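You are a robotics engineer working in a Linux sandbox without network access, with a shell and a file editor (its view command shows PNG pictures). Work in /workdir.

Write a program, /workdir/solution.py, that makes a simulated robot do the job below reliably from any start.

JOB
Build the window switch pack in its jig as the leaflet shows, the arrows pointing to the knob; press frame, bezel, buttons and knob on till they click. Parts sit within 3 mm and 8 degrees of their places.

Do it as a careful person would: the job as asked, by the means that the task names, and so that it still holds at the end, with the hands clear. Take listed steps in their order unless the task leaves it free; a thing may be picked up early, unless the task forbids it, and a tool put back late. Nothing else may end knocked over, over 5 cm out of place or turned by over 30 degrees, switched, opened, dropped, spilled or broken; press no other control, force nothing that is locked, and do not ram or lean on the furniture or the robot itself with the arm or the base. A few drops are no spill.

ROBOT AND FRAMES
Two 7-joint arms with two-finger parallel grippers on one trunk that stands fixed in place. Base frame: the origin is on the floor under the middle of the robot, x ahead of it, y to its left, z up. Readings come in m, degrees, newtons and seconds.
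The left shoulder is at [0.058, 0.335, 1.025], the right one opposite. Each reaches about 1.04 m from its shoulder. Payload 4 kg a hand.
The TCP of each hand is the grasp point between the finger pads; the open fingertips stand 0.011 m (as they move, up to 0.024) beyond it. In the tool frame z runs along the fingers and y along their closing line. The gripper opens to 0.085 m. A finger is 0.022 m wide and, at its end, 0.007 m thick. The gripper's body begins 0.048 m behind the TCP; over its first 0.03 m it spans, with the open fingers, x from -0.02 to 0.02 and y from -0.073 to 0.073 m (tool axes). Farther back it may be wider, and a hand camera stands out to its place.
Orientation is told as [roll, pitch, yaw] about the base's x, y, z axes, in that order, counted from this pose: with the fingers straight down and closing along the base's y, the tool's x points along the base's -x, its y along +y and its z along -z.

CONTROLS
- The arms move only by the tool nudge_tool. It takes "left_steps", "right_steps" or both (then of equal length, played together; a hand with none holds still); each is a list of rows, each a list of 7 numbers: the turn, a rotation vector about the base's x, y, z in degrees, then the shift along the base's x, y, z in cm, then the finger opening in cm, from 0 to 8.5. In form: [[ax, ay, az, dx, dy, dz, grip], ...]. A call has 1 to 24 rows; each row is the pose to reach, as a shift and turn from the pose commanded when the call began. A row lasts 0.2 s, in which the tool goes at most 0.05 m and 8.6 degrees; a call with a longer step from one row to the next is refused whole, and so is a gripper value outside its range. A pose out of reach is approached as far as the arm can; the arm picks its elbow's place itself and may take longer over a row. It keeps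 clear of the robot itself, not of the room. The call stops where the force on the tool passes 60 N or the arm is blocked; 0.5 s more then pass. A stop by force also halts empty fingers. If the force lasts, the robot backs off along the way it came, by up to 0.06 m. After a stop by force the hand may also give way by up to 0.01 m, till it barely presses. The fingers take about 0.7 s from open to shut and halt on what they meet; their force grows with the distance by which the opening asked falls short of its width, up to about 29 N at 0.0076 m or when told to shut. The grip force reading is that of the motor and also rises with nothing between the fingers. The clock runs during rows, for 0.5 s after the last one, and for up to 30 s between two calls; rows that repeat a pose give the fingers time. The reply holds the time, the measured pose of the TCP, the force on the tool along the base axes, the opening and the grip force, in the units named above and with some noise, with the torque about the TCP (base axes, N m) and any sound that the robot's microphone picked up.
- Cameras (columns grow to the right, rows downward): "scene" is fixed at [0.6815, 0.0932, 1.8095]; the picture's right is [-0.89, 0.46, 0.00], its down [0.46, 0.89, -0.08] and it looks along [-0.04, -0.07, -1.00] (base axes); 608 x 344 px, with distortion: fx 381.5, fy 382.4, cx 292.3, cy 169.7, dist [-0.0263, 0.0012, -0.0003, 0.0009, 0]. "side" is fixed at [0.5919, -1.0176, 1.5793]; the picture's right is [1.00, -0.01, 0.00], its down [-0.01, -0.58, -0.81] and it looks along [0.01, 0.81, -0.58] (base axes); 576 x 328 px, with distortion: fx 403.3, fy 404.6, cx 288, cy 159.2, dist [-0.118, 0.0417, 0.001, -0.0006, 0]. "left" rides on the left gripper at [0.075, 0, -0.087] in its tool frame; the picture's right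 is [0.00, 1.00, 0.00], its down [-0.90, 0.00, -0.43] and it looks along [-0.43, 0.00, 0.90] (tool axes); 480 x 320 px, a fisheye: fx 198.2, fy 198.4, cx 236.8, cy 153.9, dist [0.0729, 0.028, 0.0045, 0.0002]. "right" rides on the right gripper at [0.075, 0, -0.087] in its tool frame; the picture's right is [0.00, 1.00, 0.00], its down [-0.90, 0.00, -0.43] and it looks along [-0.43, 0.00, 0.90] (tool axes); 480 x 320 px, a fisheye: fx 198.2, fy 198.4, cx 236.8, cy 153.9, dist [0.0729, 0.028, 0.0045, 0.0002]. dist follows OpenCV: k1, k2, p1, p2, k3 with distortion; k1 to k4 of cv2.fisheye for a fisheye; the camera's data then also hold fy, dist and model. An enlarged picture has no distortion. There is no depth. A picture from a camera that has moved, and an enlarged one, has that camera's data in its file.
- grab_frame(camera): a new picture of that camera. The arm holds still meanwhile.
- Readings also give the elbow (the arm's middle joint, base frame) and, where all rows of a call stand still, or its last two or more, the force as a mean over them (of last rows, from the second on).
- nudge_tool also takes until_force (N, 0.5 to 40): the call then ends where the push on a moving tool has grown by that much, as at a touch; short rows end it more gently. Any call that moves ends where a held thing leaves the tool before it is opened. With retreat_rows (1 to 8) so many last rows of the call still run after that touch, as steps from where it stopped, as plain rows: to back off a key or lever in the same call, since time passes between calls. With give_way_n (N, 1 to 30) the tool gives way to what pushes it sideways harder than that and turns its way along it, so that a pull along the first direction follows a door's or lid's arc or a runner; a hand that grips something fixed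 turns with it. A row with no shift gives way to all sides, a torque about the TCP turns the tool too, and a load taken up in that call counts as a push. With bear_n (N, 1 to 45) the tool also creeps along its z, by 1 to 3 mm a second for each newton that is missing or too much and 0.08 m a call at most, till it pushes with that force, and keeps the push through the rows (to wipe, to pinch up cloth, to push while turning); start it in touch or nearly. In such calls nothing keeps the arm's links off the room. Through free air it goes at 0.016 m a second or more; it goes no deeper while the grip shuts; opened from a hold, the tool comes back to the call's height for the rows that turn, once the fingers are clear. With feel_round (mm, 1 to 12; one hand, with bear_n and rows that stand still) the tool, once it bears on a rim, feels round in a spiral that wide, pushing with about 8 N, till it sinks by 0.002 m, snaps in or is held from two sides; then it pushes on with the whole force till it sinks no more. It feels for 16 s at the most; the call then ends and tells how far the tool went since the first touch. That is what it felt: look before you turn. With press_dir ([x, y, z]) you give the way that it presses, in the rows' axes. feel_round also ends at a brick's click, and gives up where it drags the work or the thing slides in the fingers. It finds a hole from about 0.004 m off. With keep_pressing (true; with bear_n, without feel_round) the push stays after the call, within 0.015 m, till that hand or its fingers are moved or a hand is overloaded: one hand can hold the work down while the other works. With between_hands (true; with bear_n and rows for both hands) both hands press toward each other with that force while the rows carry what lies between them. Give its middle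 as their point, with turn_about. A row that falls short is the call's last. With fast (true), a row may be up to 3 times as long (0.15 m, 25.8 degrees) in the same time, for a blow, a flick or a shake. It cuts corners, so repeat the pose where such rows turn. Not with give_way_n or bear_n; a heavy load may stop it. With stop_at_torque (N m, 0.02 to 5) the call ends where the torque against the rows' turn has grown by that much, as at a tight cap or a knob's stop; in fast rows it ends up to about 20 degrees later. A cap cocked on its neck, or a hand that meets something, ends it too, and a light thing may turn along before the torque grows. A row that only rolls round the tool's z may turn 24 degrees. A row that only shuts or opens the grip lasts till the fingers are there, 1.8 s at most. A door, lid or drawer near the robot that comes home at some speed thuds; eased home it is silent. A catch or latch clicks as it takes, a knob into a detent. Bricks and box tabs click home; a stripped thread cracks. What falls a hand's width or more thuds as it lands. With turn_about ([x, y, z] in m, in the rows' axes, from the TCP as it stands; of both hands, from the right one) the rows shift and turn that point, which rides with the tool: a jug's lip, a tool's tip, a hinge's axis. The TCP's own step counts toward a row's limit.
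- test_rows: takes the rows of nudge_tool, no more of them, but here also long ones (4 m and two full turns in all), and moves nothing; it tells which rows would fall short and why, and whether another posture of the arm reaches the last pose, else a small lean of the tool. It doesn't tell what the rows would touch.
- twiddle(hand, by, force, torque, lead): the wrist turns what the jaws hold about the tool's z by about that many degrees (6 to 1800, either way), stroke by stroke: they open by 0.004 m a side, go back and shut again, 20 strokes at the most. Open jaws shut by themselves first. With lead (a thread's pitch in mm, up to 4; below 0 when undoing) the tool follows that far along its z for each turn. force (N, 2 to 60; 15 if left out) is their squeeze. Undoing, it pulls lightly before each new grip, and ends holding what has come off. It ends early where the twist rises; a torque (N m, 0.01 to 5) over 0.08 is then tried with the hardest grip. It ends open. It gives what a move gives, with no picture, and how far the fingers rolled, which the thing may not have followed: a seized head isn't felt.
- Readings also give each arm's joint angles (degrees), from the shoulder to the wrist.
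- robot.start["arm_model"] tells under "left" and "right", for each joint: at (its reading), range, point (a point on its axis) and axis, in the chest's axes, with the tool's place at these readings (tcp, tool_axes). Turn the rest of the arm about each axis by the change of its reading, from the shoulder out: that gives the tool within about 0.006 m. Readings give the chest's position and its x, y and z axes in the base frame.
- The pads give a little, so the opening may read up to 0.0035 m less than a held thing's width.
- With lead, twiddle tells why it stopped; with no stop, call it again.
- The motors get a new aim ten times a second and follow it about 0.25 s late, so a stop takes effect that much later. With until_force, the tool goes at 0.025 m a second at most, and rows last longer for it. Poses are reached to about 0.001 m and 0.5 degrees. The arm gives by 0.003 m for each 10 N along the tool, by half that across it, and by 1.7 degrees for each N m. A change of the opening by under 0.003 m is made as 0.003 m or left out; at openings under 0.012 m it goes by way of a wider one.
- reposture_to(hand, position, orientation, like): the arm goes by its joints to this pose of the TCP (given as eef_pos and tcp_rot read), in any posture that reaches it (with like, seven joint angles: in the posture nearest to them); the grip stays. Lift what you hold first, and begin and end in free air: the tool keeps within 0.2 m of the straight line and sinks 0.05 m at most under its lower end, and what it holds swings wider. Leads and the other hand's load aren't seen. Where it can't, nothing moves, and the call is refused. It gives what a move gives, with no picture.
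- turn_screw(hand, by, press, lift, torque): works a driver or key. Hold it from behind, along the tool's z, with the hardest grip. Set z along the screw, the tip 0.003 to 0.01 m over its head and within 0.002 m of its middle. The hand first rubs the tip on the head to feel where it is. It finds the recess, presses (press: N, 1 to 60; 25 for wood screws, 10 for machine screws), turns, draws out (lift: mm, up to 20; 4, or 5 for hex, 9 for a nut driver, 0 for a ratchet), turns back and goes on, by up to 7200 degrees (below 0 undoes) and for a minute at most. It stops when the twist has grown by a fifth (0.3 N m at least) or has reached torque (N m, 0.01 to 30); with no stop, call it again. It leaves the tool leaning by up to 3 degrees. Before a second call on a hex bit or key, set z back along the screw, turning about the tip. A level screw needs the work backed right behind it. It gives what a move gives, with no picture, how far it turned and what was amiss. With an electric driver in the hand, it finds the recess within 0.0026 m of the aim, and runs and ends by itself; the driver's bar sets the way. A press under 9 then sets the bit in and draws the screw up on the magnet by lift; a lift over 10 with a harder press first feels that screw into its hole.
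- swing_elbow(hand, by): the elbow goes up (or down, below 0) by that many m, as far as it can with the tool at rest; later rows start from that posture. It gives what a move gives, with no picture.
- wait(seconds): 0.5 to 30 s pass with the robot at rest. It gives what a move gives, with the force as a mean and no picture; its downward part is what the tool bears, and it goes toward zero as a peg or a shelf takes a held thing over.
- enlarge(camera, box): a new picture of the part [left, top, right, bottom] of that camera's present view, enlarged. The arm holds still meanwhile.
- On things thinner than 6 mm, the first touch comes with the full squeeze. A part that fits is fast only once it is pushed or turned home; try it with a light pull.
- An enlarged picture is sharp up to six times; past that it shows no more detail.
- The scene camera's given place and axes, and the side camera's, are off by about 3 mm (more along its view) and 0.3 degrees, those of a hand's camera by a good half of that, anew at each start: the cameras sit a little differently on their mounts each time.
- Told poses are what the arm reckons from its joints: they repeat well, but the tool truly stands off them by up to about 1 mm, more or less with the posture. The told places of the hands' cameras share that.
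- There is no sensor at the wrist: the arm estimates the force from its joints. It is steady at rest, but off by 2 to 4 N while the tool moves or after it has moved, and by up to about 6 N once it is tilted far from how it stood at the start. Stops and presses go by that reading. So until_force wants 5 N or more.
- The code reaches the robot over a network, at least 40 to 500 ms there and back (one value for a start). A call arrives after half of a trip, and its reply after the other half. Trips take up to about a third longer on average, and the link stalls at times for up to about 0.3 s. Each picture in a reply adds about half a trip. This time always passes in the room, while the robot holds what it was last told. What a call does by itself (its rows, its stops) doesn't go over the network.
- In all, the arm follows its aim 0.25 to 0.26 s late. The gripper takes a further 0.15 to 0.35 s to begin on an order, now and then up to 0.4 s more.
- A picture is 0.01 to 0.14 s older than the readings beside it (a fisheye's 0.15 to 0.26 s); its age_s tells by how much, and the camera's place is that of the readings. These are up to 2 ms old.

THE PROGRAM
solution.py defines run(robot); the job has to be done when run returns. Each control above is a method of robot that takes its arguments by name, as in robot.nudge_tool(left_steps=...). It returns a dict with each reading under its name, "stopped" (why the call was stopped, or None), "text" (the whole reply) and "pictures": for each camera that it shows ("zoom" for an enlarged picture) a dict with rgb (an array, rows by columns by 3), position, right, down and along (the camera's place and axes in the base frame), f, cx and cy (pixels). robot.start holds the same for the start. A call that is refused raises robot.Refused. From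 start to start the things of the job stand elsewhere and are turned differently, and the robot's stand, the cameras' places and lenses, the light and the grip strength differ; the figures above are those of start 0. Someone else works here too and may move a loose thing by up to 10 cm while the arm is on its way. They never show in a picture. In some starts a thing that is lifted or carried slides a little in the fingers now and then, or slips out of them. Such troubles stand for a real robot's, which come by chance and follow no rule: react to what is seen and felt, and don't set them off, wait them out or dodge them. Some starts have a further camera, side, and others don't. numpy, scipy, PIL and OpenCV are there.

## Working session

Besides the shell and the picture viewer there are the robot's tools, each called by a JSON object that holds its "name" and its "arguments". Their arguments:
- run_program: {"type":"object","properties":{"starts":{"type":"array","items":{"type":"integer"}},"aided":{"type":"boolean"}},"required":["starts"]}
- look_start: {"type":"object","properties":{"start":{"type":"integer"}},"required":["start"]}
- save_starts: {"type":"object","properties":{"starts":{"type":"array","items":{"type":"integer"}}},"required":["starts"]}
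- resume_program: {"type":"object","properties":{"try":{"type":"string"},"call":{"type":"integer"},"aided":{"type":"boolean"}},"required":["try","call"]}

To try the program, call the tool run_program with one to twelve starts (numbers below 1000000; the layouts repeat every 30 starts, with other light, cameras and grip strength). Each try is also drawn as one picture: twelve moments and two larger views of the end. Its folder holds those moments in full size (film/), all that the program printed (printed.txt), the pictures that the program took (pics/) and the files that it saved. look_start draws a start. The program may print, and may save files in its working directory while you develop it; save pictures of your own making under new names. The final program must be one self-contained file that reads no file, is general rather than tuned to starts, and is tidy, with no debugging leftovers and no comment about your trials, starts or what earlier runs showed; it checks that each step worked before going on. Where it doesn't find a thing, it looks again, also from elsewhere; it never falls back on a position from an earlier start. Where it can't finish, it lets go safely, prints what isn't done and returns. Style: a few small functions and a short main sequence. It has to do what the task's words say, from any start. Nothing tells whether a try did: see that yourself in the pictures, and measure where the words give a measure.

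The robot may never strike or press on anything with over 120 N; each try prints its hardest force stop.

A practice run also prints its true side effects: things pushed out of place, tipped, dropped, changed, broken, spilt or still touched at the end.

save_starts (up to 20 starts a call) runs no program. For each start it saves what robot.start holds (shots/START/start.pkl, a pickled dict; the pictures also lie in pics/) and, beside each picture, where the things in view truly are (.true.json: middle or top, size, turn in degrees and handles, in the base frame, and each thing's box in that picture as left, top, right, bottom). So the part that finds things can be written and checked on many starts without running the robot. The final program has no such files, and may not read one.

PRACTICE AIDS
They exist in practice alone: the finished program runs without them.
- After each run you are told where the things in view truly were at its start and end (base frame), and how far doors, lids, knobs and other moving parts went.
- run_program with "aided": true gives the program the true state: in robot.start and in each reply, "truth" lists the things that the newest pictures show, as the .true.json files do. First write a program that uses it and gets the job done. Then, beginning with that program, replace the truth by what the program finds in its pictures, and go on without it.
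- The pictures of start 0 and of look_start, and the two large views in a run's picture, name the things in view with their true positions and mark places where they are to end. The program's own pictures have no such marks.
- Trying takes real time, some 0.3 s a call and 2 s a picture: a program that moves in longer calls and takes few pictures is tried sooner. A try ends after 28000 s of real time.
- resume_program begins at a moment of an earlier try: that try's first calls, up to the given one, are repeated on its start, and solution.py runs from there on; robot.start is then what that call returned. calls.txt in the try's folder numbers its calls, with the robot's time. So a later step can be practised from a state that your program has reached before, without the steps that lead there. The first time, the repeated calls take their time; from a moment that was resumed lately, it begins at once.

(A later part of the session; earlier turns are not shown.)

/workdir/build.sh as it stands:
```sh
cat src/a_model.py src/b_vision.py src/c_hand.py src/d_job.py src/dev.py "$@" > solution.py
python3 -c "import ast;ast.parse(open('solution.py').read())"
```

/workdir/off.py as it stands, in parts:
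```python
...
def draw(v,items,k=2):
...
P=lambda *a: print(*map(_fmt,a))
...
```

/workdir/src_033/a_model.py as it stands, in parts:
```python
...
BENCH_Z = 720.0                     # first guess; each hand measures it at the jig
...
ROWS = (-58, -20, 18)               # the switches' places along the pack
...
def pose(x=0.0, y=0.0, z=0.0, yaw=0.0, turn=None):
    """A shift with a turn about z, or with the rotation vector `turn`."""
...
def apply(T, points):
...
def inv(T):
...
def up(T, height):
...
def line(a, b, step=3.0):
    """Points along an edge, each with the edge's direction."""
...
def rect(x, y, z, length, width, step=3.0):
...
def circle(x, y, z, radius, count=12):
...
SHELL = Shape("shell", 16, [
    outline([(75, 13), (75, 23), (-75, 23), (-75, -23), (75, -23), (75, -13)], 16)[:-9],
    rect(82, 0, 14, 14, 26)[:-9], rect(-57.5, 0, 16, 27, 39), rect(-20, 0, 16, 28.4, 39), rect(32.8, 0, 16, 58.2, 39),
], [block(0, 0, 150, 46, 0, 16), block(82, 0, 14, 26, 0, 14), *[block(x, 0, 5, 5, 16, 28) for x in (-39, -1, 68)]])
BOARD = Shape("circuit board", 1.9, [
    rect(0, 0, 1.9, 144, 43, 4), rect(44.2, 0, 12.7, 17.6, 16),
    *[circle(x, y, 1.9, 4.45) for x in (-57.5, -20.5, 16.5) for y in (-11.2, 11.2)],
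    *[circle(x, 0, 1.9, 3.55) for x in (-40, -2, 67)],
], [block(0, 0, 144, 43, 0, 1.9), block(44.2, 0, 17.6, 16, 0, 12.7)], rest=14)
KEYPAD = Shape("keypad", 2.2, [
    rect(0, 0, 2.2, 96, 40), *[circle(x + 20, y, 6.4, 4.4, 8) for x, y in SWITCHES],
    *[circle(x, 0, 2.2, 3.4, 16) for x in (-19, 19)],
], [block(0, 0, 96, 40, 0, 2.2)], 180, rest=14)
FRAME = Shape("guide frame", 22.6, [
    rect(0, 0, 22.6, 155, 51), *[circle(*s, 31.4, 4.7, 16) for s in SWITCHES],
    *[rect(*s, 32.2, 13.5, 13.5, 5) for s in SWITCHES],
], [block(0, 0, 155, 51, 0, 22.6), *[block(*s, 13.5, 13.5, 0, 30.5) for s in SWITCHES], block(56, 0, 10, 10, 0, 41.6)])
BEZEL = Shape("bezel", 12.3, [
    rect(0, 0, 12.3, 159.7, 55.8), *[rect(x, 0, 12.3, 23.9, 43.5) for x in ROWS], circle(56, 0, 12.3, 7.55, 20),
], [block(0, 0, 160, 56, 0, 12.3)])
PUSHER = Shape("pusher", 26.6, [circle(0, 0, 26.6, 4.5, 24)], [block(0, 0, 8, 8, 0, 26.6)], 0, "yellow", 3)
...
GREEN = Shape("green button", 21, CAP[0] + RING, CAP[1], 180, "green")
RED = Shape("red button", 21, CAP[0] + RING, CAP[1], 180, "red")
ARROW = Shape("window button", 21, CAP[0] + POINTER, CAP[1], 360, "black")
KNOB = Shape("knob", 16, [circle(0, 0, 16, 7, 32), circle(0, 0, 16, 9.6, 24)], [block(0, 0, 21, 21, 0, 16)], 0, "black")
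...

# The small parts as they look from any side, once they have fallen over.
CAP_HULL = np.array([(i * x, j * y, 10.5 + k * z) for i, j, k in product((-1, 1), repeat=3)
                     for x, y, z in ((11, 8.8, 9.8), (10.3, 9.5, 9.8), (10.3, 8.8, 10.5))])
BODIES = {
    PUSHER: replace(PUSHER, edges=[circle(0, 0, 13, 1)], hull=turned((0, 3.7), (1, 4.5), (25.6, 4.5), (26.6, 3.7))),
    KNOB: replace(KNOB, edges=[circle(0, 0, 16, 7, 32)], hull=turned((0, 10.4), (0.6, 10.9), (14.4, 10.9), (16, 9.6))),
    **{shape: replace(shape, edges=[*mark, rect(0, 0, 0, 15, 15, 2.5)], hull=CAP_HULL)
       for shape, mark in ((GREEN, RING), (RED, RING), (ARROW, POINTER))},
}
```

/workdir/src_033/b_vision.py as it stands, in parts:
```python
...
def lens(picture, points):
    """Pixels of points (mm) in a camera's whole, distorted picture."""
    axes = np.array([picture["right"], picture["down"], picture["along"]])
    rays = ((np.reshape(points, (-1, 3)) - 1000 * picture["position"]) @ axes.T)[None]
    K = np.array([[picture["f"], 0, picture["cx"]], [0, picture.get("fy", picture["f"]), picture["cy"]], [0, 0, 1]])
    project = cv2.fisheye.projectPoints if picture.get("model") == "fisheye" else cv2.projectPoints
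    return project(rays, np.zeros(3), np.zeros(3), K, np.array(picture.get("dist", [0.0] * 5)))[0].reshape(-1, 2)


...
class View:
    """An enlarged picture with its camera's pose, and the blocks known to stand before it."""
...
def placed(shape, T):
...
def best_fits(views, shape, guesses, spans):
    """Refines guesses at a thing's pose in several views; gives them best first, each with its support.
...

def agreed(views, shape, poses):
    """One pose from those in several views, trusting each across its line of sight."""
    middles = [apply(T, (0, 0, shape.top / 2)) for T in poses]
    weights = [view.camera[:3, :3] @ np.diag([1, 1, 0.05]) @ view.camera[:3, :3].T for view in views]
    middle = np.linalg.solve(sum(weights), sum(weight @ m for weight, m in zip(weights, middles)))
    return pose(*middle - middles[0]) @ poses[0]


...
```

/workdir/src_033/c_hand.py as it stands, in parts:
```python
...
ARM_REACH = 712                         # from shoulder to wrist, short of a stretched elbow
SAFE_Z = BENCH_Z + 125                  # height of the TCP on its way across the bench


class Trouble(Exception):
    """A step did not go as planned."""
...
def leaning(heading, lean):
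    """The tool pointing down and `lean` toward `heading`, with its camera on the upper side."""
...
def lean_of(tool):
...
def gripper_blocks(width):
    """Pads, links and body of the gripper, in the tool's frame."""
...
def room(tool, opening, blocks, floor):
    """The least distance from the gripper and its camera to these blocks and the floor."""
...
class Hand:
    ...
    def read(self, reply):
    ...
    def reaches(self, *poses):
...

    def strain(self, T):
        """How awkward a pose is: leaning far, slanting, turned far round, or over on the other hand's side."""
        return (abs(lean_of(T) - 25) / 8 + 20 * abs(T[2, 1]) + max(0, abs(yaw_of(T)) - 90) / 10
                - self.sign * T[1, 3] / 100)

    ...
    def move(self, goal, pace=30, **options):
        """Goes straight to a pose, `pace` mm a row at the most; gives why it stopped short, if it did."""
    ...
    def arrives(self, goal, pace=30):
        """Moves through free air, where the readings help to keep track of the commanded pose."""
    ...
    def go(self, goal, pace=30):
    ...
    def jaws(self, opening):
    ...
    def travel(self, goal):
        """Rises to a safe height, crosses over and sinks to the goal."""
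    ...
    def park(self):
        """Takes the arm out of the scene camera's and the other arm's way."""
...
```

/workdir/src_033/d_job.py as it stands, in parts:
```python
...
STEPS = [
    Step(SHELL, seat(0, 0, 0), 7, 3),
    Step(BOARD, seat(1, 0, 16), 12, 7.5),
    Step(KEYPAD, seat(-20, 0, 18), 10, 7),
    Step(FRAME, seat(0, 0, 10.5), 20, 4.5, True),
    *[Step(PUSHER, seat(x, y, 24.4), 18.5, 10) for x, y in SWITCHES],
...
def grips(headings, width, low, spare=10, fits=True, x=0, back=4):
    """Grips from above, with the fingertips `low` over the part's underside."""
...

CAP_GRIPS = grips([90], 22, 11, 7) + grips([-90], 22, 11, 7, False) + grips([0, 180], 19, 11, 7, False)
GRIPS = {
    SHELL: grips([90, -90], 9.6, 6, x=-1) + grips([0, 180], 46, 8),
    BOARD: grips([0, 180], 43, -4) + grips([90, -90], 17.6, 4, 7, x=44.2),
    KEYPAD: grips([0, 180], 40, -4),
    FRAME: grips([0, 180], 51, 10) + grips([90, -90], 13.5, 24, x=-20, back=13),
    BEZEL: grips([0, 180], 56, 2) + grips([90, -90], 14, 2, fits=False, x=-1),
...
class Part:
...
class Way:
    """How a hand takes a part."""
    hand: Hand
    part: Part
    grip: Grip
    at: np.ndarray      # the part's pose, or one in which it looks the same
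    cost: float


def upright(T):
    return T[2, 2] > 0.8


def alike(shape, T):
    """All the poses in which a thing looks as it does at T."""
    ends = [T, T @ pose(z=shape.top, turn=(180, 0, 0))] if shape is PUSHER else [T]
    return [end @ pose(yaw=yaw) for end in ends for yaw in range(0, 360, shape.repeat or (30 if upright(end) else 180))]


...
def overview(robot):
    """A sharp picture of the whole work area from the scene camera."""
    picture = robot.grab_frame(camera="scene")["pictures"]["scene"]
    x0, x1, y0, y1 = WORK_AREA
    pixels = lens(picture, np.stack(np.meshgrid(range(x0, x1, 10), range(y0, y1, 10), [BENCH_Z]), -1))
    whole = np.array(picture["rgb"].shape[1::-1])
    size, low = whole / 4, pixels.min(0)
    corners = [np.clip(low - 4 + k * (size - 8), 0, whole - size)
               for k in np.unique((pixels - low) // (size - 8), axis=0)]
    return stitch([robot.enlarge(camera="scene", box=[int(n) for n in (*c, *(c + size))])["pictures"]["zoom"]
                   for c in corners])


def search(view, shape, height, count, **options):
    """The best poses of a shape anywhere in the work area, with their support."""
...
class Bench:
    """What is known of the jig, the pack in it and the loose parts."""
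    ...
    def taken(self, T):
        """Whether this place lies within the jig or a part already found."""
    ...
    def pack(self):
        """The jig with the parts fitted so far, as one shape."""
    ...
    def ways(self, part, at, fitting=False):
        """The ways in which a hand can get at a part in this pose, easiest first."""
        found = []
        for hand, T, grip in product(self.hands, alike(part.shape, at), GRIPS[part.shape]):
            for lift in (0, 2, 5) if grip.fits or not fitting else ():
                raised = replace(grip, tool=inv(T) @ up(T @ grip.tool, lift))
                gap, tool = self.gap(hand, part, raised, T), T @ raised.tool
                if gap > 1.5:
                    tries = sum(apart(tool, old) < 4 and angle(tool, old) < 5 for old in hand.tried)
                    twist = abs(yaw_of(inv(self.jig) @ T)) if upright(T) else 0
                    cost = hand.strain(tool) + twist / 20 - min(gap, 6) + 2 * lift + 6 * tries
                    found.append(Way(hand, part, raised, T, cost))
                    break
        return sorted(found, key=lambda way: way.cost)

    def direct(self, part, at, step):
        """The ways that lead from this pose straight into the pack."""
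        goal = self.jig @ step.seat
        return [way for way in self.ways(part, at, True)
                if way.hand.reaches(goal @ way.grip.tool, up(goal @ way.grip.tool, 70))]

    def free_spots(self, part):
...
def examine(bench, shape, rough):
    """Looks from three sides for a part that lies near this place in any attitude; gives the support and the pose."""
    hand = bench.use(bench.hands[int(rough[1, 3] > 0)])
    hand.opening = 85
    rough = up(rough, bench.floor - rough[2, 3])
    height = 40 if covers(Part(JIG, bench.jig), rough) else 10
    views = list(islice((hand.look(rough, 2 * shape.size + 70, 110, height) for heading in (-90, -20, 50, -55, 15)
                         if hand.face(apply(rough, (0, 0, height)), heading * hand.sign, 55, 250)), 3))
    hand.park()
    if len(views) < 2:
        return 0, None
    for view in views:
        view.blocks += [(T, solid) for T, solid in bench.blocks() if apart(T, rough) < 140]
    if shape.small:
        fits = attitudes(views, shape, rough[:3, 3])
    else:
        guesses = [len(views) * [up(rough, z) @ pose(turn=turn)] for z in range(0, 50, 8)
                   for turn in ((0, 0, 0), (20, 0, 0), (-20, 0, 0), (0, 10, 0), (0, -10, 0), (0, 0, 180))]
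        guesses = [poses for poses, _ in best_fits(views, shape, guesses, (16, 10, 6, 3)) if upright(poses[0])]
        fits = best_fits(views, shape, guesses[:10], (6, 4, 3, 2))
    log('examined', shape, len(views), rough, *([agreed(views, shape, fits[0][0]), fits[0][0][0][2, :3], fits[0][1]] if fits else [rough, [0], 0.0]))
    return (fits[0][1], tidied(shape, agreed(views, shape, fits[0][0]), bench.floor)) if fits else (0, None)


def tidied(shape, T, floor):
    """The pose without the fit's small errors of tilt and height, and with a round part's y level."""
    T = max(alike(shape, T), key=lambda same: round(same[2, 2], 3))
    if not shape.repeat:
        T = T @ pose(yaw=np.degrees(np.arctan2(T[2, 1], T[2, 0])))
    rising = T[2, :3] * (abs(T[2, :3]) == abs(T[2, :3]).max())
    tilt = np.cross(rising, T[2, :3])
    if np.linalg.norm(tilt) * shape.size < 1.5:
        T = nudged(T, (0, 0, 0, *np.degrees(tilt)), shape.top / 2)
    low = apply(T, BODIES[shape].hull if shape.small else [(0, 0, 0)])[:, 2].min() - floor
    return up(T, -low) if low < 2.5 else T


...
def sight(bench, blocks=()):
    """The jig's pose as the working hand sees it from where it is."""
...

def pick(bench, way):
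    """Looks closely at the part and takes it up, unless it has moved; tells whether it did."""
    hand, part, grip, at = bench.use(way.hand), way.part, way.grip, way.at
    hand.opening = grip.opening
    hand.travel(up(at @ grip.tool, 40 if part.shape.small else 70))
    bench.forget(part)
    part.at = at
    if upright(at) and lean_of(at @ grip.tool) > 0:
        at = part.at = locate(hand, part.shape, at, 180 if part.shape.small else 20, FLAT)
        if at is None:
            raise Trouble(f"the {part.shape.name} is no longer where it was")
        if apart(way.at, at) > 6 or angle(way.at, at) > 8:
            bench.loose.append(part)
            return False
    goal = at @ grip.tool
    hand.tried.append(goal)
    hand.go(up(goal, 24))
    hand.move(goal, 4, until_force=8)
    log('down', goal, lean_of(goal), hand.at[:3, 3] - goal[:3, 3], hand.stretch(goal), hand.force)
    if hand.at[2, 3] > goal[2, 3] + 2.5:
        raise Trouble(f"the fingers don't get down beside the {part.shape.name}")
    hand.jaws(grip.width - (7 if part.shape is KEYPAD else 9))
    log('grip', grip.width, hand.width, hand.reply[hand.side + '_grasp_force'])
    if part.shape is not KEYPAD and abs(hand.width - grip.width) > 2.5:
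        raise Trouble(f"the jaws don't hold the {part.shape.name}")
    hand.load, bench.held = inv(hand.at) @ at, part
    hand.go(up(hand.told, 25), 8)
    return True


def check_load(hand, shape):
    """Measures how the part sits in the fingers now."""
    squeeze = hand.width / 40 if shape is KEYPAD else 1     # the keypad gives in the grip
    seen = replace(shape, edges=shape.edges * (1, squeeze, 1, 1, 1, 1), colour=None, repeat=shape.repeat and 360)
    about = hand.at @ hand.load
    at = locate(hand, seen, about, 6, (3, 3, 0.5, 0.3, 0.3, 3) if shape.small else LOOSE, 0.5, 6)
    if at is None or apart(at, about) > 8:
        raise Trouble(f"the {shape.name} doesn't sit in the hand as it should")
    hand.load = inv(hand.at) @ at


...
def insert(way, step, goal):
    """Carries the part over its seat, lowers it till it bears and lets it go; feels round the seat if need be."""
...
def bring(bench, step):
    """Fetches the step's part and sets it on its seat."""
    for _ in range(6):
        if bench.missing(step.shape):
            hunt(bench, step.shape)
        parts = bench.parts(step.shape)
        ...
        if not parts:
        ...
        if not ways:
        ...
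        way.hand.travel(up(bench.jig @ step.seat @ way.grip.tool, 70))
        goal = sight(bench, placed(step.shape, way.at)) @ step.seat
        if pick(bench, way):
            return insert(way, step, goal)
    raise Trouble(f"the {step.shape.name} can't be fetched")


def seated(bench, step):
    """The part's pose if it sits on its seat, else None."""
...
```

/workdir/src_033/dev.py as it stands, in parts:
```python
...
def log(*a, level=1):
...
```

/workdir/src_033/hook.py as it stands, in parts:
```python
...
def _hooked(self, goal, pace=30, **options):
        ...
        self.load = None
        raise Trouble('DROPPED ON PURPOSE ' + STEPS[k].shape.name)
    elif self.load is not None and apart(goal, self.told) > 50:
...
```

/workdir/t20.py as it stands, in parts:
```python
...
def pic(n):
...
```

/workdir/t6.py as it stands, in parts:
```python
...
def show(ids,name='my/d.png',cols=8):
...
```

```bash
cd /workdir && python3 - <<'EOF'
def sub(path, old, new):
    s = open(path).read()
    assert s.count(old) == 1, (path, old, s.count(old))
    open(path, 'w').write(s.replace(old, new))

sub('src/a_model.py', '''# The small parts as they look from any side, once they have fallen over.
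''', '''def all_round(shape, *underside, hollow=0):
    """A large part with the edges of its sides and underside too; `hollow` is how far that is recessed."""
    (low, high), *others = shape.solids
    posts = [line((x, y, 0), (x, y, high[2])) for x in (low[0], high[0]) for y in (low[1], high[1])]
    return replace(shape, edges=[shape.edges, rect(0, 0, 0, *(high - low)[:2]), *posts, *underside],
                   solids=[np.array([low + (0, 0, hollow), high]), *others])


# The parts as they look from any side, once they have fallen over.
''')
sub('src/a_model.py', '''BODIES = {
''', '''BODIES = {
    SHELL: all_round(SHELL, rect(82, 0, 0, 14, 26)),
    BOARD: all_round(BOARD),
    KEYPAD: all_round(KEYPAD),
    FRAME: all_round(FRAME),
    BEZEL: all_round(BEZEL, *[rect(x, 0, 9, 23.9, 43.5) for x in ROWS], circle(56, 0, 9, 7.55, 20), hollow=9),
''')
sub('src/d_job.py', '''CAP_GRIPS = grips(''', '''def rolled_grips(shape):
    """Grips near either end of a large part that lies upside down or on a long side."""
    length, width, height = np.ptp(shape.solids[0], axis=0)
    sides = [(pose(z=min(10, height + 2), turn=(180, 0, 0)), width)]
    sides += [(pose(0, y * (width / 2 - 12), height / 2, turn=(-90 * y, 0, 0)), height) for y in (-1, 1)]
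    return [replace(grip, tool=side @ grip.tool) for side, across in sides
            for grip in grips([0, 180], across, 0, 16, False, back=min(55, length / 2))]


CAP_GRIPS = grips(''')
sub('src/d_job.py', '''    cost: float


def upright''', '''    cost: float
    giver: "Way" = None     # how the other hand takes it up first, to pass it over in the air at `at`


def upright''')
sub('src/d_job.py', '''        for hand, T, grip in product(self.hands, alike(part.shape, at), GRIPS[part.shape]):
''', '''        options = rolled_grips(part.shape) if rolled(part.shape, at) else GRIPS[part.shape]
        for hand, T, grip in product(self.hands, alike(part.shape, at), options):
''')
sub('src/d_job.py', '''def alike(shape, T):''', '''def rolled(shape, T):
    return not shape.small and not upright(T)


def alike(shape, T):''')
sub('src/d_job.py', '''    def direct(self, part, at, step):
        """The ways that lead from this pose straight into the pack."""
        goal = self.jig @ step.seat
        return [way for way in self.ways(part, at, True)
                if way.hand.reaches(goal @ way.grip.tool, up(goal @ way.grip.tool, 70))]
''', '''    def relays(self, part):
        """The ways in which a hand can take over a rolled part from the other one, both pointing ahead and inward."""
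        meetings = [pose(*MEETING, turn=(roll, 0, 0)) @ pose(yaw=yaw) for roll in range(0, 360, 45) for yaw in (0, 180)]
        for giver, T, grip in product(self.ways(part, part.at), meetings, GRIPS[part.shape]):
            hand, = set(self.hands) - {giver.hand}
            if grip.fits and giver.hand.offers(T @ giver.grip.tool) and hand.offers(T @ grip.tool):
                blocks = [(T @ giver.grip.tool, b) for b in gripper_blocks(giver.grip.opening)]
                gap = room(T @ grip.tool, grip.opening, blocks, self.floor)
                if gap > 5:
                    yield Way(hand, part, grip, T, giver.cost + abs(lean_of(grip.tool) - 25) / 8, giver)

    def direct(self, part, at, step):
        """The ways that lead from this pose straight into the pack."""
        goal = self.jig @ step.seat
        return [way for way in (self.relays(part) if rolled(part.shape, at) else self.ways(part, at, True))
                if way.hand.reaches(goal @ way.grip.tool, up(goal @ way.grip.tool, 70))]
''')
sub('src/c_hand.py', '''    def strain(self, T):''', '''    def offers(self, T):
        """Whether the tool points ahead and toward the other hand, and not upward."""
        return T[0, 2] > 0.1 and self.sign * T[1, 2] < -0.3 and T[2, 2] < 0.1

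    def strain(self, T):''')
sub('src/c_hand.py', '''# height of the TCP on its way across the bench
''', '''# height of the TCP on its way across the bench
MEETING = (660, 0, BENCH_Z + 180)       # where one hand passes a part to the other
''')
sub('src/d_job.py', '''        guesses = [len(views) * [up(rough, z) @ pose(turn=turn)] for z in range(0, 50, 8)
                   for turn in ((0, 0, 0), (20, 0, 0), (-20, 0, 0), (0, 10, 0), (0, -10, 0), (0, 0, 180))]
        guesses = [poses for poses, _ in best_fits(views, shape, guesses, (16, 10, 6, 3)) if upright(poses[0])]
        fits = best_fits(views, shape, guesses[:10], (6, 4, 3, 2))
''', '''        fits = rolls(views, shape, rough)
''')
sub('src/b_vision.py', '''def agreed(views''', '''def rolls(views, shape, near):
    """Fits of a large part that lies along the x of pose `near`, on any side or tilted; best first."""
    body, centre = BODIES[shape], pose(z=shape.top / 2)
    guesses = [len(views) * [up(near, z) @ pose(turn=(roll, 0, 0)) @ inv(centre)]
               for z in range(6, 56, 12) for roll in np.arange(0, 360, 22.5)]
    lumps = best_fits(views, body, guesses, (24, 16, 10, 6, 3))[:4]
    sides = Rotation.create_group("D2").as_rotvec(degrees=True)
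    guesses = [[T @ centre @ pose(turn=side) @ inv(centre) for T in poses] for poses, _ in lumps for side in sides]
    return best_fits(views, body, guesses, (16, 10, 6, 4, 3, 2))


def agreed(views''')
sub('src/d_job.py', '''    low = apply(T, BODIES[shape].hull if shape.small else [(0, 0, 0)])[:, 2].min() - floor
''', '''    low = apply(T, BODIES[shape].hull if shape.small else shape.solids[0])[:, 2].min() - floor
''')
sub('src/d_job.py', '''def check_load(hand, shape):''', '''def take_over(bench, way):
    """Passes the part from the working hand to the other one, which then holds it as if it had lain upright."""
    giver, taker, tool = bench.hand, way.hand, way.at @ way.grip.tool
    giver.travel(way.at @ way.giver.grip.tool)
    with suppress(Trouble, bench.robot.Refused):
        taker.opening = way.grip.width + 20
        taker.travel(tool @ pose(z=-70))
        if not taker.move(tool, 4, until_force=8) and clasp(taker, way):
            bench.hand, taker.load = taker, inv(way.grip.tool)
    log('hand-over', taker.side, taker.width, giver.width, taker.force, taker.reply[taker.side + '_joint angles'], giver.reply[giver.side + '_joint angles'])
    leaver = giver if bench.hand is taker else taker
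    leaver.jaws(leaver.width + 20)
    leaver.load = None
    leaver.go(leaver.told @ pose(z=-60), 10)
    leaver.park()
    if leaver is taker:
        raise Trouble(f"the {taker.side} hand doesn't get hold of the {way.part.shape.name}")


def check_load(hand, shape):''')
sub('src/d_job.py', '''    hand.jaws(grip.width - (7 if part.shape is KEYPAD else 9))
    log('grip', grip.width, hand.width, hand.reply[hand.side + '_grasp_force'])
    if part.shape is not KEYPAD and abs(hand.width - grip.width) > 2.5:
''', '''    if not clasp(hand, way):
''')
sub('src/d_job.py', '''def pick(bench, way):''', '''def clasp(hand, way):
    """Shuts the jaws; tells whether they stop at the part's width, which the soft keypad can't show."""
    soft = way.part.shape is KEYPAD
    hand.jaws(way.grip.width - (7 if soft else 9))
    log('grip', way.grip.width, hand.width, hand.reply[hand.side + '_grasp_force'])
    return soft or abs(hand.width - way.grip.width) <= 2.5


def pick(bench, way):''')
sub('src/d_job.py', '''        goal = sight(bench, placed(step.shape, way.at)) @ step.seat
        if pick(bench, way):
            return insert(way, step, goal)
''', '''        goal = sight(bench, placed(step.shape, way.part.at)) @ step.seat
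        if pick(bench, way.giver or way):
            if way.giver:
                take_over(bench, way)
                way.part.at = goal
            return insert(way, step, goal)
''')
EOF
cat > src/h_roll.py <<'EOF'


# practice only: take each large part out of the pack again and drop it rolled over
STEPS[:] = [s for s in STEPS if not s.shape.small]
_survey, _bring, _suspects, _did = Bench.survey, bring, suspects, set()
def _survey2(self):
    _survey(self)
    for shape, n in ((PUSHER, 6), (GREEN, 1), (RED, 1), (ARROW, 4), (KNOB, 1)):
        self.loose += [Part(shape, T) for T, _ in search(self.view, shape, self.floor + shape.rest, n, least=0.6) if not self.taken(T)][:n]
Bench.survey = _survey2
def suspects(bench, shape):
    return islice(_suspects(bench, shape), 4)
def bring(bench, step):
    _bring(bench, step)
    seed = int(1e6 * abs(bench.robot.start['pictures']['scene']['position'][0]))
    rng = np.random.default_rng(seed + STEPS.index(step))
    if step in _did or step.shape not in ROLL_SET(seed): return
    _did.add(step)
    part = Part(step.shape, seated(bench, step)); bench.loose.append(part)
    hand = bench.hands[step.shape in (SHELL, BOARD, KEYPAD)]
    ways = [w for w in bench.ways(part, part.at, True) if w.hand is hand and abs(w.grip.tool[0, 2]) > 0.3 and hand.sign * (w.at @ w.grip.tool)[1, 2] < 0]
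    way = ways[0]
    assert pick(bench, way)
    place = (rng.uniform(660, 760), rng.uniform(-220, -130)) if hand.sign < 0 else (rng.uniform(760, 800), rng.uniform(120, 260))
    roll = rng.choice([95, 135, 145])
    T = pose(*place, 720 + (105 if roll < 100 else 150), hand.sign * rng.uniform(20, 70)) @ pose(turn=(-hand.sign * roll, 0, 0)) @ pose(yaw=0 if way.grip.tool[0, 2] > 0 else 180)
    hand.travel(pose(*place, 900) @ leaning(0, 30))
    hand.arrives(up(T, 60) @ way.grip.tool); hand.arrives(T @ way.grip.tool)
    log('ROLL', step.shape, roll, hand.at @ hand.load)
    hand.jaws(85); hand.load = None
    hand.arrives(up(hand.told, 80)); hand.arrives(pose(600, 200 * hand.sign, 950) @ leaning(0, 30))
    raise Trouble('DROPPED ON PURPOSE')
ROLL_SET = lambda seed: [(SHELL, FRAME, BEZEL), (FRAME, BEZEL), (BEZEL,)][seed % 3]
EOF
sh build.sh src/h_roll.py; python3 - <<'EOF'
exec(open('/workdir/off.py').read())
import time
exec(open('/workdir/t20.py').read().split("if __name__")[0].split('\n',1)[1])
views=[View(pic(n)) for n in (444,448,452)]
t=time.time(); fits=rolls(views,BEZEL,pose(641,-155,720,-104)); print(time.time()-t)
for p,s in fits[:6]: P(agreed(views,BEZEL,p),p[0][2,:3],s)
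cv2.imwrite('/workdir/my/d.png',np.hstack([draw(v,[(BODIES[BEZEL],T)],1) for v,T in zip(views,fits[0][0])])[...,::-1])
EOF
```

```text
9.789270401000977
<639.9 -155.5 728.1|-17.2 22.8 -102.2> [-0.01 -0.42 0.91] 0.80
<640.4 -153.9 727.8|20.8 16.0 74.6> [0.00 0.41 0.91] 0.68
<638.6 -155.1 727.5|-20.3 26.6 -101.6> [-0.00 -0.49 0.87] 0.66
<638.6 -155.1 727.5|-20.3 26.6 -101.6> [-0.00 -0.49 0.87] 0.65
<644.8 -156.8 740.0|99.7 -127.9 -28.8> [-0.00 0.43 -0.90] 0.65
<640.6 -155.7 728.3|-15.5 20.5 -102.7> [-0.00 -0.38 0.93] 0.64
```

View /workdir/my/d.png

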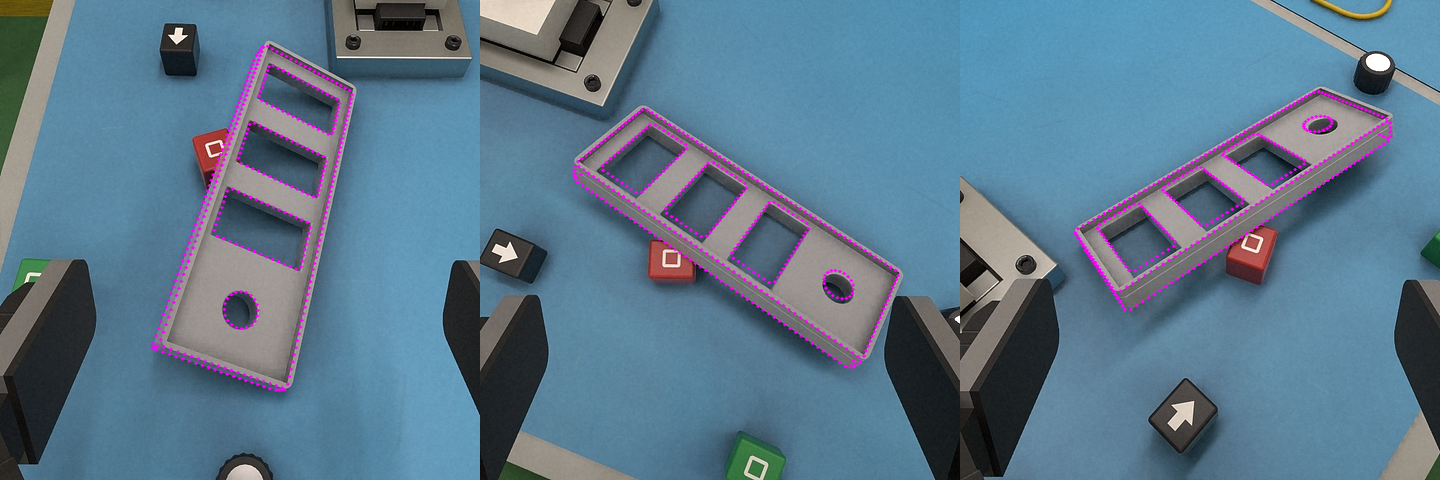

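```bash
cd /workdir && cat > t21.py <<'EOF'
exec(open('/workdir/t20.py').read().split("if __name__")[0])
sets=[[View(pic(n)) for n in ns] for ns in ((444,448,452),(475,479,483))]
centre=pose(z=6.15)
T0=pose(641,-155,738,-104)@pose(turn=(180-25,0,0))@inv(centre)
for h in (3.5,4,4.5,5,5.5):
  for inner in (1.5,2,2.5):
    body=all_round(BEZEL,*[rect(x,0,h,23.9,43.5) for x in ROWS],circle(56,0,h,7.55,20),rect(0,0,0,160-2*inner,56-2*inner),hollow=h)
    r=[best_fits(v,body,[3*[T0]],(16,10,6,4,3,2))[0] for v in sets]
    P(h,inner,[s for _,s in r],r[0][0][0][2,:3])
EOF
python3 t21.py
```

```text
3.50 1.50 [0.78 0.69] [-0.00 0.42 -0.91]
3.50 2 [0.90 0.86] [-0.00 0.41 -0.91]
3.50 2.50 [0.86 0.86] [-0.00 0.41 -0.91]
4 1.50 [0.79 0.76] [-0.00 0.42 -0.91]
4 2 [0.94 0.91] [-0.00 0.42 -0.91]
4 2.50 [0.94 0.92] [-0.00 0.41 -0.91]
4.50 1.50 [0.76 0.74] [-0.00 0.41 -0.91]
4.50 2 [0.94 0.90] [-0.00 0.41 -0.91]
4.50 2.50 [0.93 0.91] [-0.00 0.41 -0.91]
5 1.50 [0.72 0.71] [-0.00 0.41 -0.91]
5 2 [0.92 0.88] [-0.00 0.41 -0.91]
5 2.50 [0.92 0.90] [-0.00 0.41 -0.91]
5.50 1.50 [0.69 0.67] [-0.01 0.42 -0.91]
5.50 2 [0.84 0.78] [-0.00 0.42 -0.91]
5.50 2.50 [0.86 0.82] [-0.00 0.41 -0.91]
```

```bash
cd /workdir && python3 - <<'EOF'
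p='src/a_model.py'
s=open(p).read()
old='''    BEZEL: all_round(BEZEL, *[rect(x, 0, 9, 23.9, 43.5) for x in ROWS], circle(56, 0, 9, 7.55, 20), hollow=9),
'''
new='''    BEZEL: all_round(BEZEL, rect(0, 0, 0, 155.6, 51.6), *[rect(x, 0, 4.2, 23.9, 43.5) for x in ROWS],
                     circle(56, 0, 4.2, 7.55, 20), hollow=4.2),
'''
assert old in s
open(p,'w').write(s.replace(old,new))
EOF
sh build.sh src/h_roll.py; cat > rl.sh <<'EOF'
for d in runs/$1_start*; do echo "== $d"; grep -h "ROLL\|examined\|TROUBLE\|hand-over\|END\|short\|reposture\| shift" $d/log.txt | grep -v "^#0 \|PURPOSE" | sed 's/examined [a-z ]* \([0-9]\) <[^>]*>/ex \1/' | cut -c1-${2:-170} | head -${3:-14}; done
EOF
```

```text
(no output)
```

{"name": "run_program", "arguments": {"starts": [500,501,502,503]}}

```text
start 500: the program ran to its end; ended at 546 s after 351 calls; force stops 0; side effects: pack bezel is still touched; picture: runs/035_start500/film.png
truly, at the start (base frame, m): black base shell middle [0.858, 0.301, 0.734], turned -86.0 degrees; green circuit board middle [0.743, 0.222, 0.74], turned -101.0 degrees; grey keypad middle [0.664, 0.238, 0.737], turned -101.0 degrees; yellow pusher middle [0.599, 0.326, 0.736], turned -94.0 degrees; yellow pusher middle [0.597, 0.296, 0.736], turned -94.0 degrees; yellow pusher middle [0.595, 0.266, 0.736], turned -94.0 degrees; yellow pusher middle [0.593, 0.236, 0.736], turned -94.0 degrees; yellow pusher middle [0.591, 0.206, 0.736], turned -94.0 degrees; yellow pusher middle [0.589, 0.176, 0.736], turned -94.0 degrees; white guide frame middle [0.711, -0.208, 0.741], turned -93.0 degrees; silver bezel middle [0.826, -0.195, 0.726], turned -83.0 degrees; red lock button middle [0.57, -0.039, 0.73], turned -45.0 degrees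; green unlock button middle [0.598, -0.207, 0.73], turned -94.0 degrees; black window button middle [0.662, 0.06, 0.73], turned -71.0 degrees; black window button middle [0.6, 0.071, 0.73], turned -74.0 degrees; black window button middle [0.659, -0.075, 0.73], turned -116.0 degrees
truly, at the end (base frame, m): black base shell middle [0.715, 0.038, 0.744], turned -90.0 degrees; green circuit board middle [0.714, 0.043, 0.752], turned -90.0 degrees; grey keypad middle [0.714, 0.065, 0.751], turned -90.0 degrees; yellow pusher middle [0.599, 0.326, 0.736], turned -94.0 degrees; yellow pusher middle [0.597, 0.296, 0.736], turned -94.0 degrees; yellow pusher middle [0.595, 0.266, 0.736], turned -94.0 degrees; yellow pusher middle [0.593, 0.236, 0.736], turned -94.0 degrees; yellow pusher middle [0.591, 0.206, 0.736], turned -94.0 degrees; yellow pusher middle [0.589, 0.176, 0.736], turned -94.0 degrees; white guide frame middle [0.715, 0.045, 0.761], turned -90.0 degrees; silver bezel middle [0.452, -0.449, 0.961], turned 180.0 degrees; red lock button middle [0.57, -0.039, 0.73], turned -45.0 degrees; green unlock button middle [0.598, -0.207, 0.73], turned -94.0 degrees; black window button middle [0.662, 0.06, 0.73], turned -71.0 degrees; black window button middle [0.6, 0.071, 0.73], turned -74.0 degrees; black window button middle [0.659, -0.075, 0.73], turned -116.0 degrees
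Mishap with the shell: the left hand was stopped on its way
Mishap with the guide frame: the right hand was stopped on its way
Mishap with the bezel: the right hand was stopped on its way
Mishap with the bezel: it found no way there; nothing moved
Mishap with the bezel: it found no way there; nothing moved
Mishap with the bezel: it found no way there; nothing moved
Mishap with the bezel: it found no way there; nothing moved
Mishap with the bezel: it found no way there; nothing moved
Mishap with the bezel: it found no way there; nothing moved
Mishap with the bezel: it found no way there; nothing moved
Mishap with the bezel: it found no way there; nothing moved
Mishap with the bezel: it found no way there; nothing moved
Not done: bezel (the bezel could not be fitted)

start 501: the program ran to its end; ended at 1675 s after 728 calls; force stops 0; side effects: pack keypad on the floor; picture: runs/035_start501/film.png
truly, at the start (base frame, m): black base shell middle [0.844, 0.253, 0.734], turned -87.0 degrees; green circuit board middle [0.748, 0.288, 0.74], turned -93.0 degrees; grey keypad middle [0.669, 0.293, 0.737], turned -93.0 degrees; yellow pusher middle [0.566, 0.337, 0.736], turned -76.0 degrees; yellow pusher middle [0.573, 0.308, 0.736], turned -76.0 degrees; yellow pusher middle [0.58, 0.278, 0.736], turned -76.0 degrees; yellow pusher middle [0.587, 0.249, 0.736], turned -76.0 degrees; yellow pusher middle [0.595, 0.22, 0.736], turned -76.0 degrees; yellow pusher middle [0.602, 0.191, 0.736], turned -76.0 degrees; white guide frame middle [0.684, -0.199, 0.741], turned -102.0 degrees; silver bezel middle [0.801, -0.15, 0.726], turned -100.0 degrees; red lock button middle [0.558, -0.048, 0.73], turned -82.0 degrees; green unlock button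 middle [0.549, -0.094, 0.73], turned -64.0 degrees; black window button middle [0.557, 0.078, 0.73], turned -75.0 degrees; black window button middle [0.6, 0.1, 0.73], turned -115.0 degrees; black window button middle [0.664, -0.002, 0.73], turned -113.0 degrees
truly, at the end (base frame, m): black base shell middle [0.715, 0.038, 0.744], turned -90.0 degrees; green circuit board middle [0.715, 0.044, 0.752], turned -90.0 degrees; grey keypad middle [0.695, 0.769, 0.003], turned 163.0 degrees; yellow pusher middle [0.566, 0.337, 0.736], turned -76.0 degrees; yellow pusher middle [0.573, 0.308, 0.736], turned -76.0 degrees; yellow pusher middle [0.58, 0.278, 0.736], turned -76.0 degrees; yellow pusher middle [0.587, 0.249, 0.736], turned -76.0 degrees; yellow pusher middle [0.595, 0.22, 0.736], turned -76.0 degrees; yellow pusher middle [0.602, 0.191, 0.736], turned -76.0 degrees; white guide frame middle [0.684, -0.199, 0.741], turned -102.0 degrees; silver bezel middle [0.801, -0.15, 0.726], turned -100.0 degrees; red lock button middle [0.558, -0.048, 0.73], turned -82.0 degrees; green unlock button middle [0.549, -0.094, 0.73], turned -64.0 degrees; black window button middle [0.557, 0.078, 0.73], turned -75.0 degrees; black window button middle [0.6, 0.1, 0.73], turned -115.0 degrees; black window button middle [0.664, -0.002, 0.73], turned -113.0 degrees
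Mishap with the keypad: a part slipped out of the left hand
Mishap with the keypad: the keypad doesn't sit in the hand as it should
Mishap with the keypad: the keypad is no longer where it was
Mishap with the keypad: the keypad doesn't sit in the hand as it should
Mishap with the keypad: the keypad is no longer where it was
Mishap with the keypad: the keypad doesn't sit in its place
Mishap with the keypad: the keypad doesn't sit in the hand as it should
Mishap with the keypad: the keypad is no longer where it was
Mishap with the keypad: the keypad doesn't sit in the hand as it should
Mishap with the keypad: the keypad is no longer where it was
Not done: keypad, guide frame, bezel (the keypad could not be fitted)

start 502: the program ran to its end; ended at 595 s after 347 calls; force stops 1, the hardest at 60 N; side effects: red lead a was pushed out of place; picture: runs/035_start502/film.png
truly, at the start (base frame, m): black base shell middle [0.832, 0.204, 0.734], turned -81.0 degrees; green circuit board middle [0.741, 0.269, 0.74], turned -85.0 degrees; grey keypad middle [0.661, 0.263, 0.737], turned -85.0 degrees; yellow pusher middle [0.552, 0.305, 0.736], turned -81.0 degrees; yellow pusher middle [0.557, 0.275, 0.736], turned -81.0 degrees; yellow pusher middle [0.562, 0.245, 0.736], turned -81.0 degrees; yellow pusher middle [0.566, 0.216, 0.736], turned -81.0 degrees; yellow pusher middle [0.571, 0.186, 0.736], turned -81.0 degrees; yellow pusher middle [0.575, 0.156, 0.736], turned -81.0 degrees; white guide frame middle [0.688, -0.182, 0.741], turned -107.0 degrees; silver bezel middle [0.829, -0.139, 0.726], turned -78.0 degrees; red lock button middle [0.545, -0.122, 0.73], turned -72.0 degrees; green unlock button middle [0.592, -0.197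, 0.73], turned -108.0 degrees; black window button middle [0.619, 0.094, 0.73], turned -56.0 degrees; black window button middle [0.568, 0.052, 0.73], turned -117.0 degrees; black window button middle [0.605, -0.041, 0.73], turned -104.0 degrees
truly, at the end (base frame, m): black base shell middle [0.715, 0.038, 0.744], turned -90.0 degrees; green circuit board middle [0.714, 0.044, 0.752], turned -90.0 degrees; grey keypad middle [0.714, 0.065, 0.751], turned -90.0 degrees; yellow pusher middle [0.552, 0.305, 0.736], turned -81.0 degrees; yellow pusher middle [0.557, 0.275, 0.736], turned -81.0 degrees; yellow pusher middle [0.562, 0.245, 0.736], turned -81.0 degrees; yellow pusher middle [0.566, 0.216, 0.736], turned -81.0 degrees; yellow pusher middle [0.571, 0.186, 0.736], turned -81.0 degrees; yellow pusher middle [0.575, 0.156, 0.736], turned -81.0 degrees; white guide frame middle [0.715, 0.045, 0.761], turned -90.0 degrees; silver bezel middle [0.715, 0.045, 0.766], turned -90.0 degrees; red lock button middle [0.545, -0.122, 0.73], turned -72.0 degrees; green unlock button middle [0.592, -0.197, 0.73], turned -108.0 degrees; black window button middle [0.619, 0.094, 0.73], turned -56.0 degrees; black window button middle [0.568, 0.052, 0.73], turned -117.0 degrees; black window button middle [0.605, -0.041, 0.73], turned -104.0 degrees
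Mishap with the guide frame: the right hand was stopped on its way
Mishap with the bezel: the right hand was stopped on its way
Mishap with the bezel: the right hand was stopped on its way

start 503: the program ran to its end; ended at 499 s after 305 calls; force stops 0; side effects: none; picture: runs/035_start503/film.png
truly, at the start (base frame, m): black base shell middle [0.832, 0.24, 0.734], turned -93.0 degrees; green circuit board middle [0.752, 0.25, 0.74], turned -85.0 degrees; grey keypad middle [0.672, 0.244, 0.737], turned -85.0 degrees; yellow pusher middle [0.572, 0.328, 0.736], turned -96.0 degrees; yellow pusher middle [0.569, 0.298, 0.736], turned -96.0 degrees; yellow pusher middle [0.565, 0.269, 0.736], turned -96.0 degrees; yellow pusher middle [0.562, 0.239, 0.736], turned -96.0 degrees; yellow pusher middle [0.559, 0.209, 0.736], turned -96.0 degrees; white guide frame middle [0.714, -0.219, 0.741], turned -93.0 degrees; silver bezel middle [0.823, -0.126, 0.726], turned -92.0 degrees; red lock button middle [0.734, -0.085, 0.73], turned -59.0 degrees; green unlock button middle [0.65, -0.13, 0.73], turned -74.0 degrees; black window button middle [0.657, -0.002, 0.73], turned -97.0 degrees; black window button middle [0.625, 0.132, 0.73], turned -108.0 degrees; black window button middle [0.689, -0.085, 0.73], turned -73.0 degrees; black window button middle [0.547, -0.057, 0.73], turned -122.0 degrees
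truly, at the end (base frame, m): black base shell middle [0.715, 0.038, 0.744], turned -90.0 degrees; green circuit board middle [0.714, 0.044, 0.752], turned -90.0 degrees; grey keypad middle [0.715, 0.065, 0.751], turned -90.0 degrees; yellow pusher middle [0.565, 0.269, 0.736], turned -96.0 degrees; yellow pusher middle [0.562, 0.239, 0.736], turned -96.0 degrees; yellow pusher middle [0.559, 0.209, 0.736], turned -96.0 degrees; yellow pusher middle [0.555, 0.179, 0.736], turned -96.0 degrees; white guide frame middle [0.715, 0.045, 0.761], turned -90.0 degrees; silver bezel middle [0.715, 0.046, 0.767], turned -90.0 degrees; red lock button middle [0.734, -0.085, 0.73], turned -59.0 degrees; green unlock button middle [0.65, -0.13, 0.73], turned -74.0 degrees; black window button middle [0.657, -0.002, 0.73], turned -97.0 degrees; black window button middle [0.625, 0.132, 0.73], turned -108.0 degrees; black window button middle [0.689, -0.085, 0.73], turned -73.0 degrees; black window button middle [0.547, -0.057, 0.73], turned -122.0 degrees; round mirror knob middle [0.542, -0.196, 0.728], turned -80.0 degrees
Mishap with the bezel: the right hand was stopped on its way
Mishap with the bezel: it found no way there; nothing moved
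Mishap with the bezel: the right hand falls short
Mishap with the bezel: the right hand falls short
Mishap with the bezel: the right hand falls short
Mishap with the bezel: the right hand falls short
Mishap with the bezel: the right hand falls short
Mishap with the bezel: the right hand falls short
Mishap with the bezel: the right hand falls short
Mishap with the bezel: the right hand falls short
Not done: bezel (the bezel could not be fitted)
```

```bash
cd /workdir
grep -h "move.*\(block\|Block\|force\|limit\|clear\)" runs/035_start50[023]/log.txt | grep -v until_force | cut -c1-230 | head -8; echo; grep "examined\|TROUBLE\|locate key\|grip\|down" runs/035_start501/log.txt | sed -n '8,30p' | cut -c1-175
```

```text
#18    move left [752.43 240.17 903.45] [1.87 3.33 9.95] 46.00 {} stopped in row 10 (left hand): the arm was blocked; the commanded pose is now the measured one
#36    move right [678.44 -185.86 846.31] [-1.34 -0.94 68.69] 50.70 {} stopped in row 2 (right hand): the arm was blocked (hand on something outside); the commanded pose is now the measured one
#46    move right [651.13 -175.21 852.59] [-10.33 0.01 44.91] 56.20 {} stopped in row 2 (right hand): the arm was blocked (hand on something outside); the commanded pose is now the measured one
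#34    move right [654.25 -185.06 902.56] [0.85 -0.34 1.54] 50.90 {} stopped in row 12 (right hand): the force on the tool passed its limit at 60 N (the readings are from after the stop); the commanded pose is now the measured one
#49    move right [748.16 -183.98 912.59] [1.84 0.18 3.31] 55.90 {} stopped in row 23 (right hand): the arm was blocked (hand on something outside); the commanded pose is now the measured one
#49    move right [731.47 -72.35 879.02] [16.73 -99.55 35.48] 55.90 {} stopped in row 3 (right hand): the arm was blocked; the commanded pose is now the measured one
#40    move right [697.53 -195.31 909.83] [1.07 1.51 1.27] 56.00 {} stopped in row 11 (right hand): the arm was blocked (forearm on something outside); the commanded pose is now the measured one

#24 TROUBLE a part slipped out of the left hand
#26 locate keypad left []
#30 examined keypad 3 <718.8 70.6 719.7|-0.0 -0.0 89.5> <715.1 70.9 752.0|-124.1 123.0 -10.6> [0.03 -0.15 -0.99] 0.69
#33 examined keypad 3 <713.5 25.5 719.7|-0.0 -0.0 89.5> <714.3 22.0 751.6|-125.4 124.0 -4.8> [-0.01 -0.08 -1.00] 0.71
#36 examined keypad 3 <956.3 -69.8 719.7|-0.0 0.0 -81.2> <956.3 -68.4 737.1|-117.1 -136.2 1.0> [-0.00 -0.01 -1.00] 0.64
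#39 examined keypad 3 <803.0 -130.3 719.7|0.0 0.0 80.1> <795.9 -124.5 762.7|132.7 110.6 7.3> [-0.01 0.15 -0.99] 0.59
#40 down <713.1 -25.7 772.1|-113.3 -116.6 -30.5> 25.31 [-0.02 -0.72 -0.28] 654.07 [-0.50 -1.70 0.30]
#40 grip 40.00 34.30 3.90
#40 grip 40 33.10 0.10
#41 locate keypad left [[<-33.5 -0.6 -3.7|-2.8 0.9 0.4> 0.58] [<6.1 -0.1 -2.1|0.8 -1.6 0.5> 0.55]]
#41 TROUBLE the keypad doesn't sit in the hand as it should
#41 set down <715.2 69.2 769.2|113.9 -113.0 25.2> 25.00 [-0.07 -0.26 4.23] [-1.30 1.20 -0.30] 33.10
#43 locate keypad left []
#45 locate keypad left []
#45 TROUBLE the keypad is no longer where it was
#47 locate keypad left []
#51 examined keypad 3 <719.2 70.3 719.7|-0.0 -0.0 89.3> <715.1 71.3 754.5|-125.1 123.9 -6.6> [0.01 -0.10 -0.99] 0.78
#54 examined keypad 3 <806.0 -130.1 719.7|0.0 -0.0 80.0> <809.4 -131.0 731.1|131.4 111.0 12.1> [0.02 0.19 -0.98] 0.71
#57 examined keypad 3 <941.7 -69.4 719.7|0.0 -0.0 -81.3> <948.5 -69.8 751.8|-129.8 112.0 -11.8> [0.01 -0.20 -0.98] 0.67
#61 examined keypad 3 <711.8 13.4 719.7|-0.0 0.0 87.6> <714.2 12.9 753.7|124.5 125.6 4.3> [-0.00 0.07 -1.00] 0.66
#62 down <712.5 118.9 774.9|114.7 -116.1 31.8> 25.33 [0.07 0.26 -0.33] 628.41 [0.60 2.00 -0.20]
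#62 grip 40.00 33.10 0.10
#62 grip 40 33.10 0.00
```

```bash
cd /workdir && python3 - <<'EOF'
import cv2, numpy as np
ims=[cv2.resize(cv2.imread('runs/035_start501/v%03d.png'%n),(330,330),interpolation=cv2.INTER_AREA) for n in (24,26,29,41)]
cv2.imwrite('my/d.png',np.hstack(ims))
EOF
```

```text
(no output)
```

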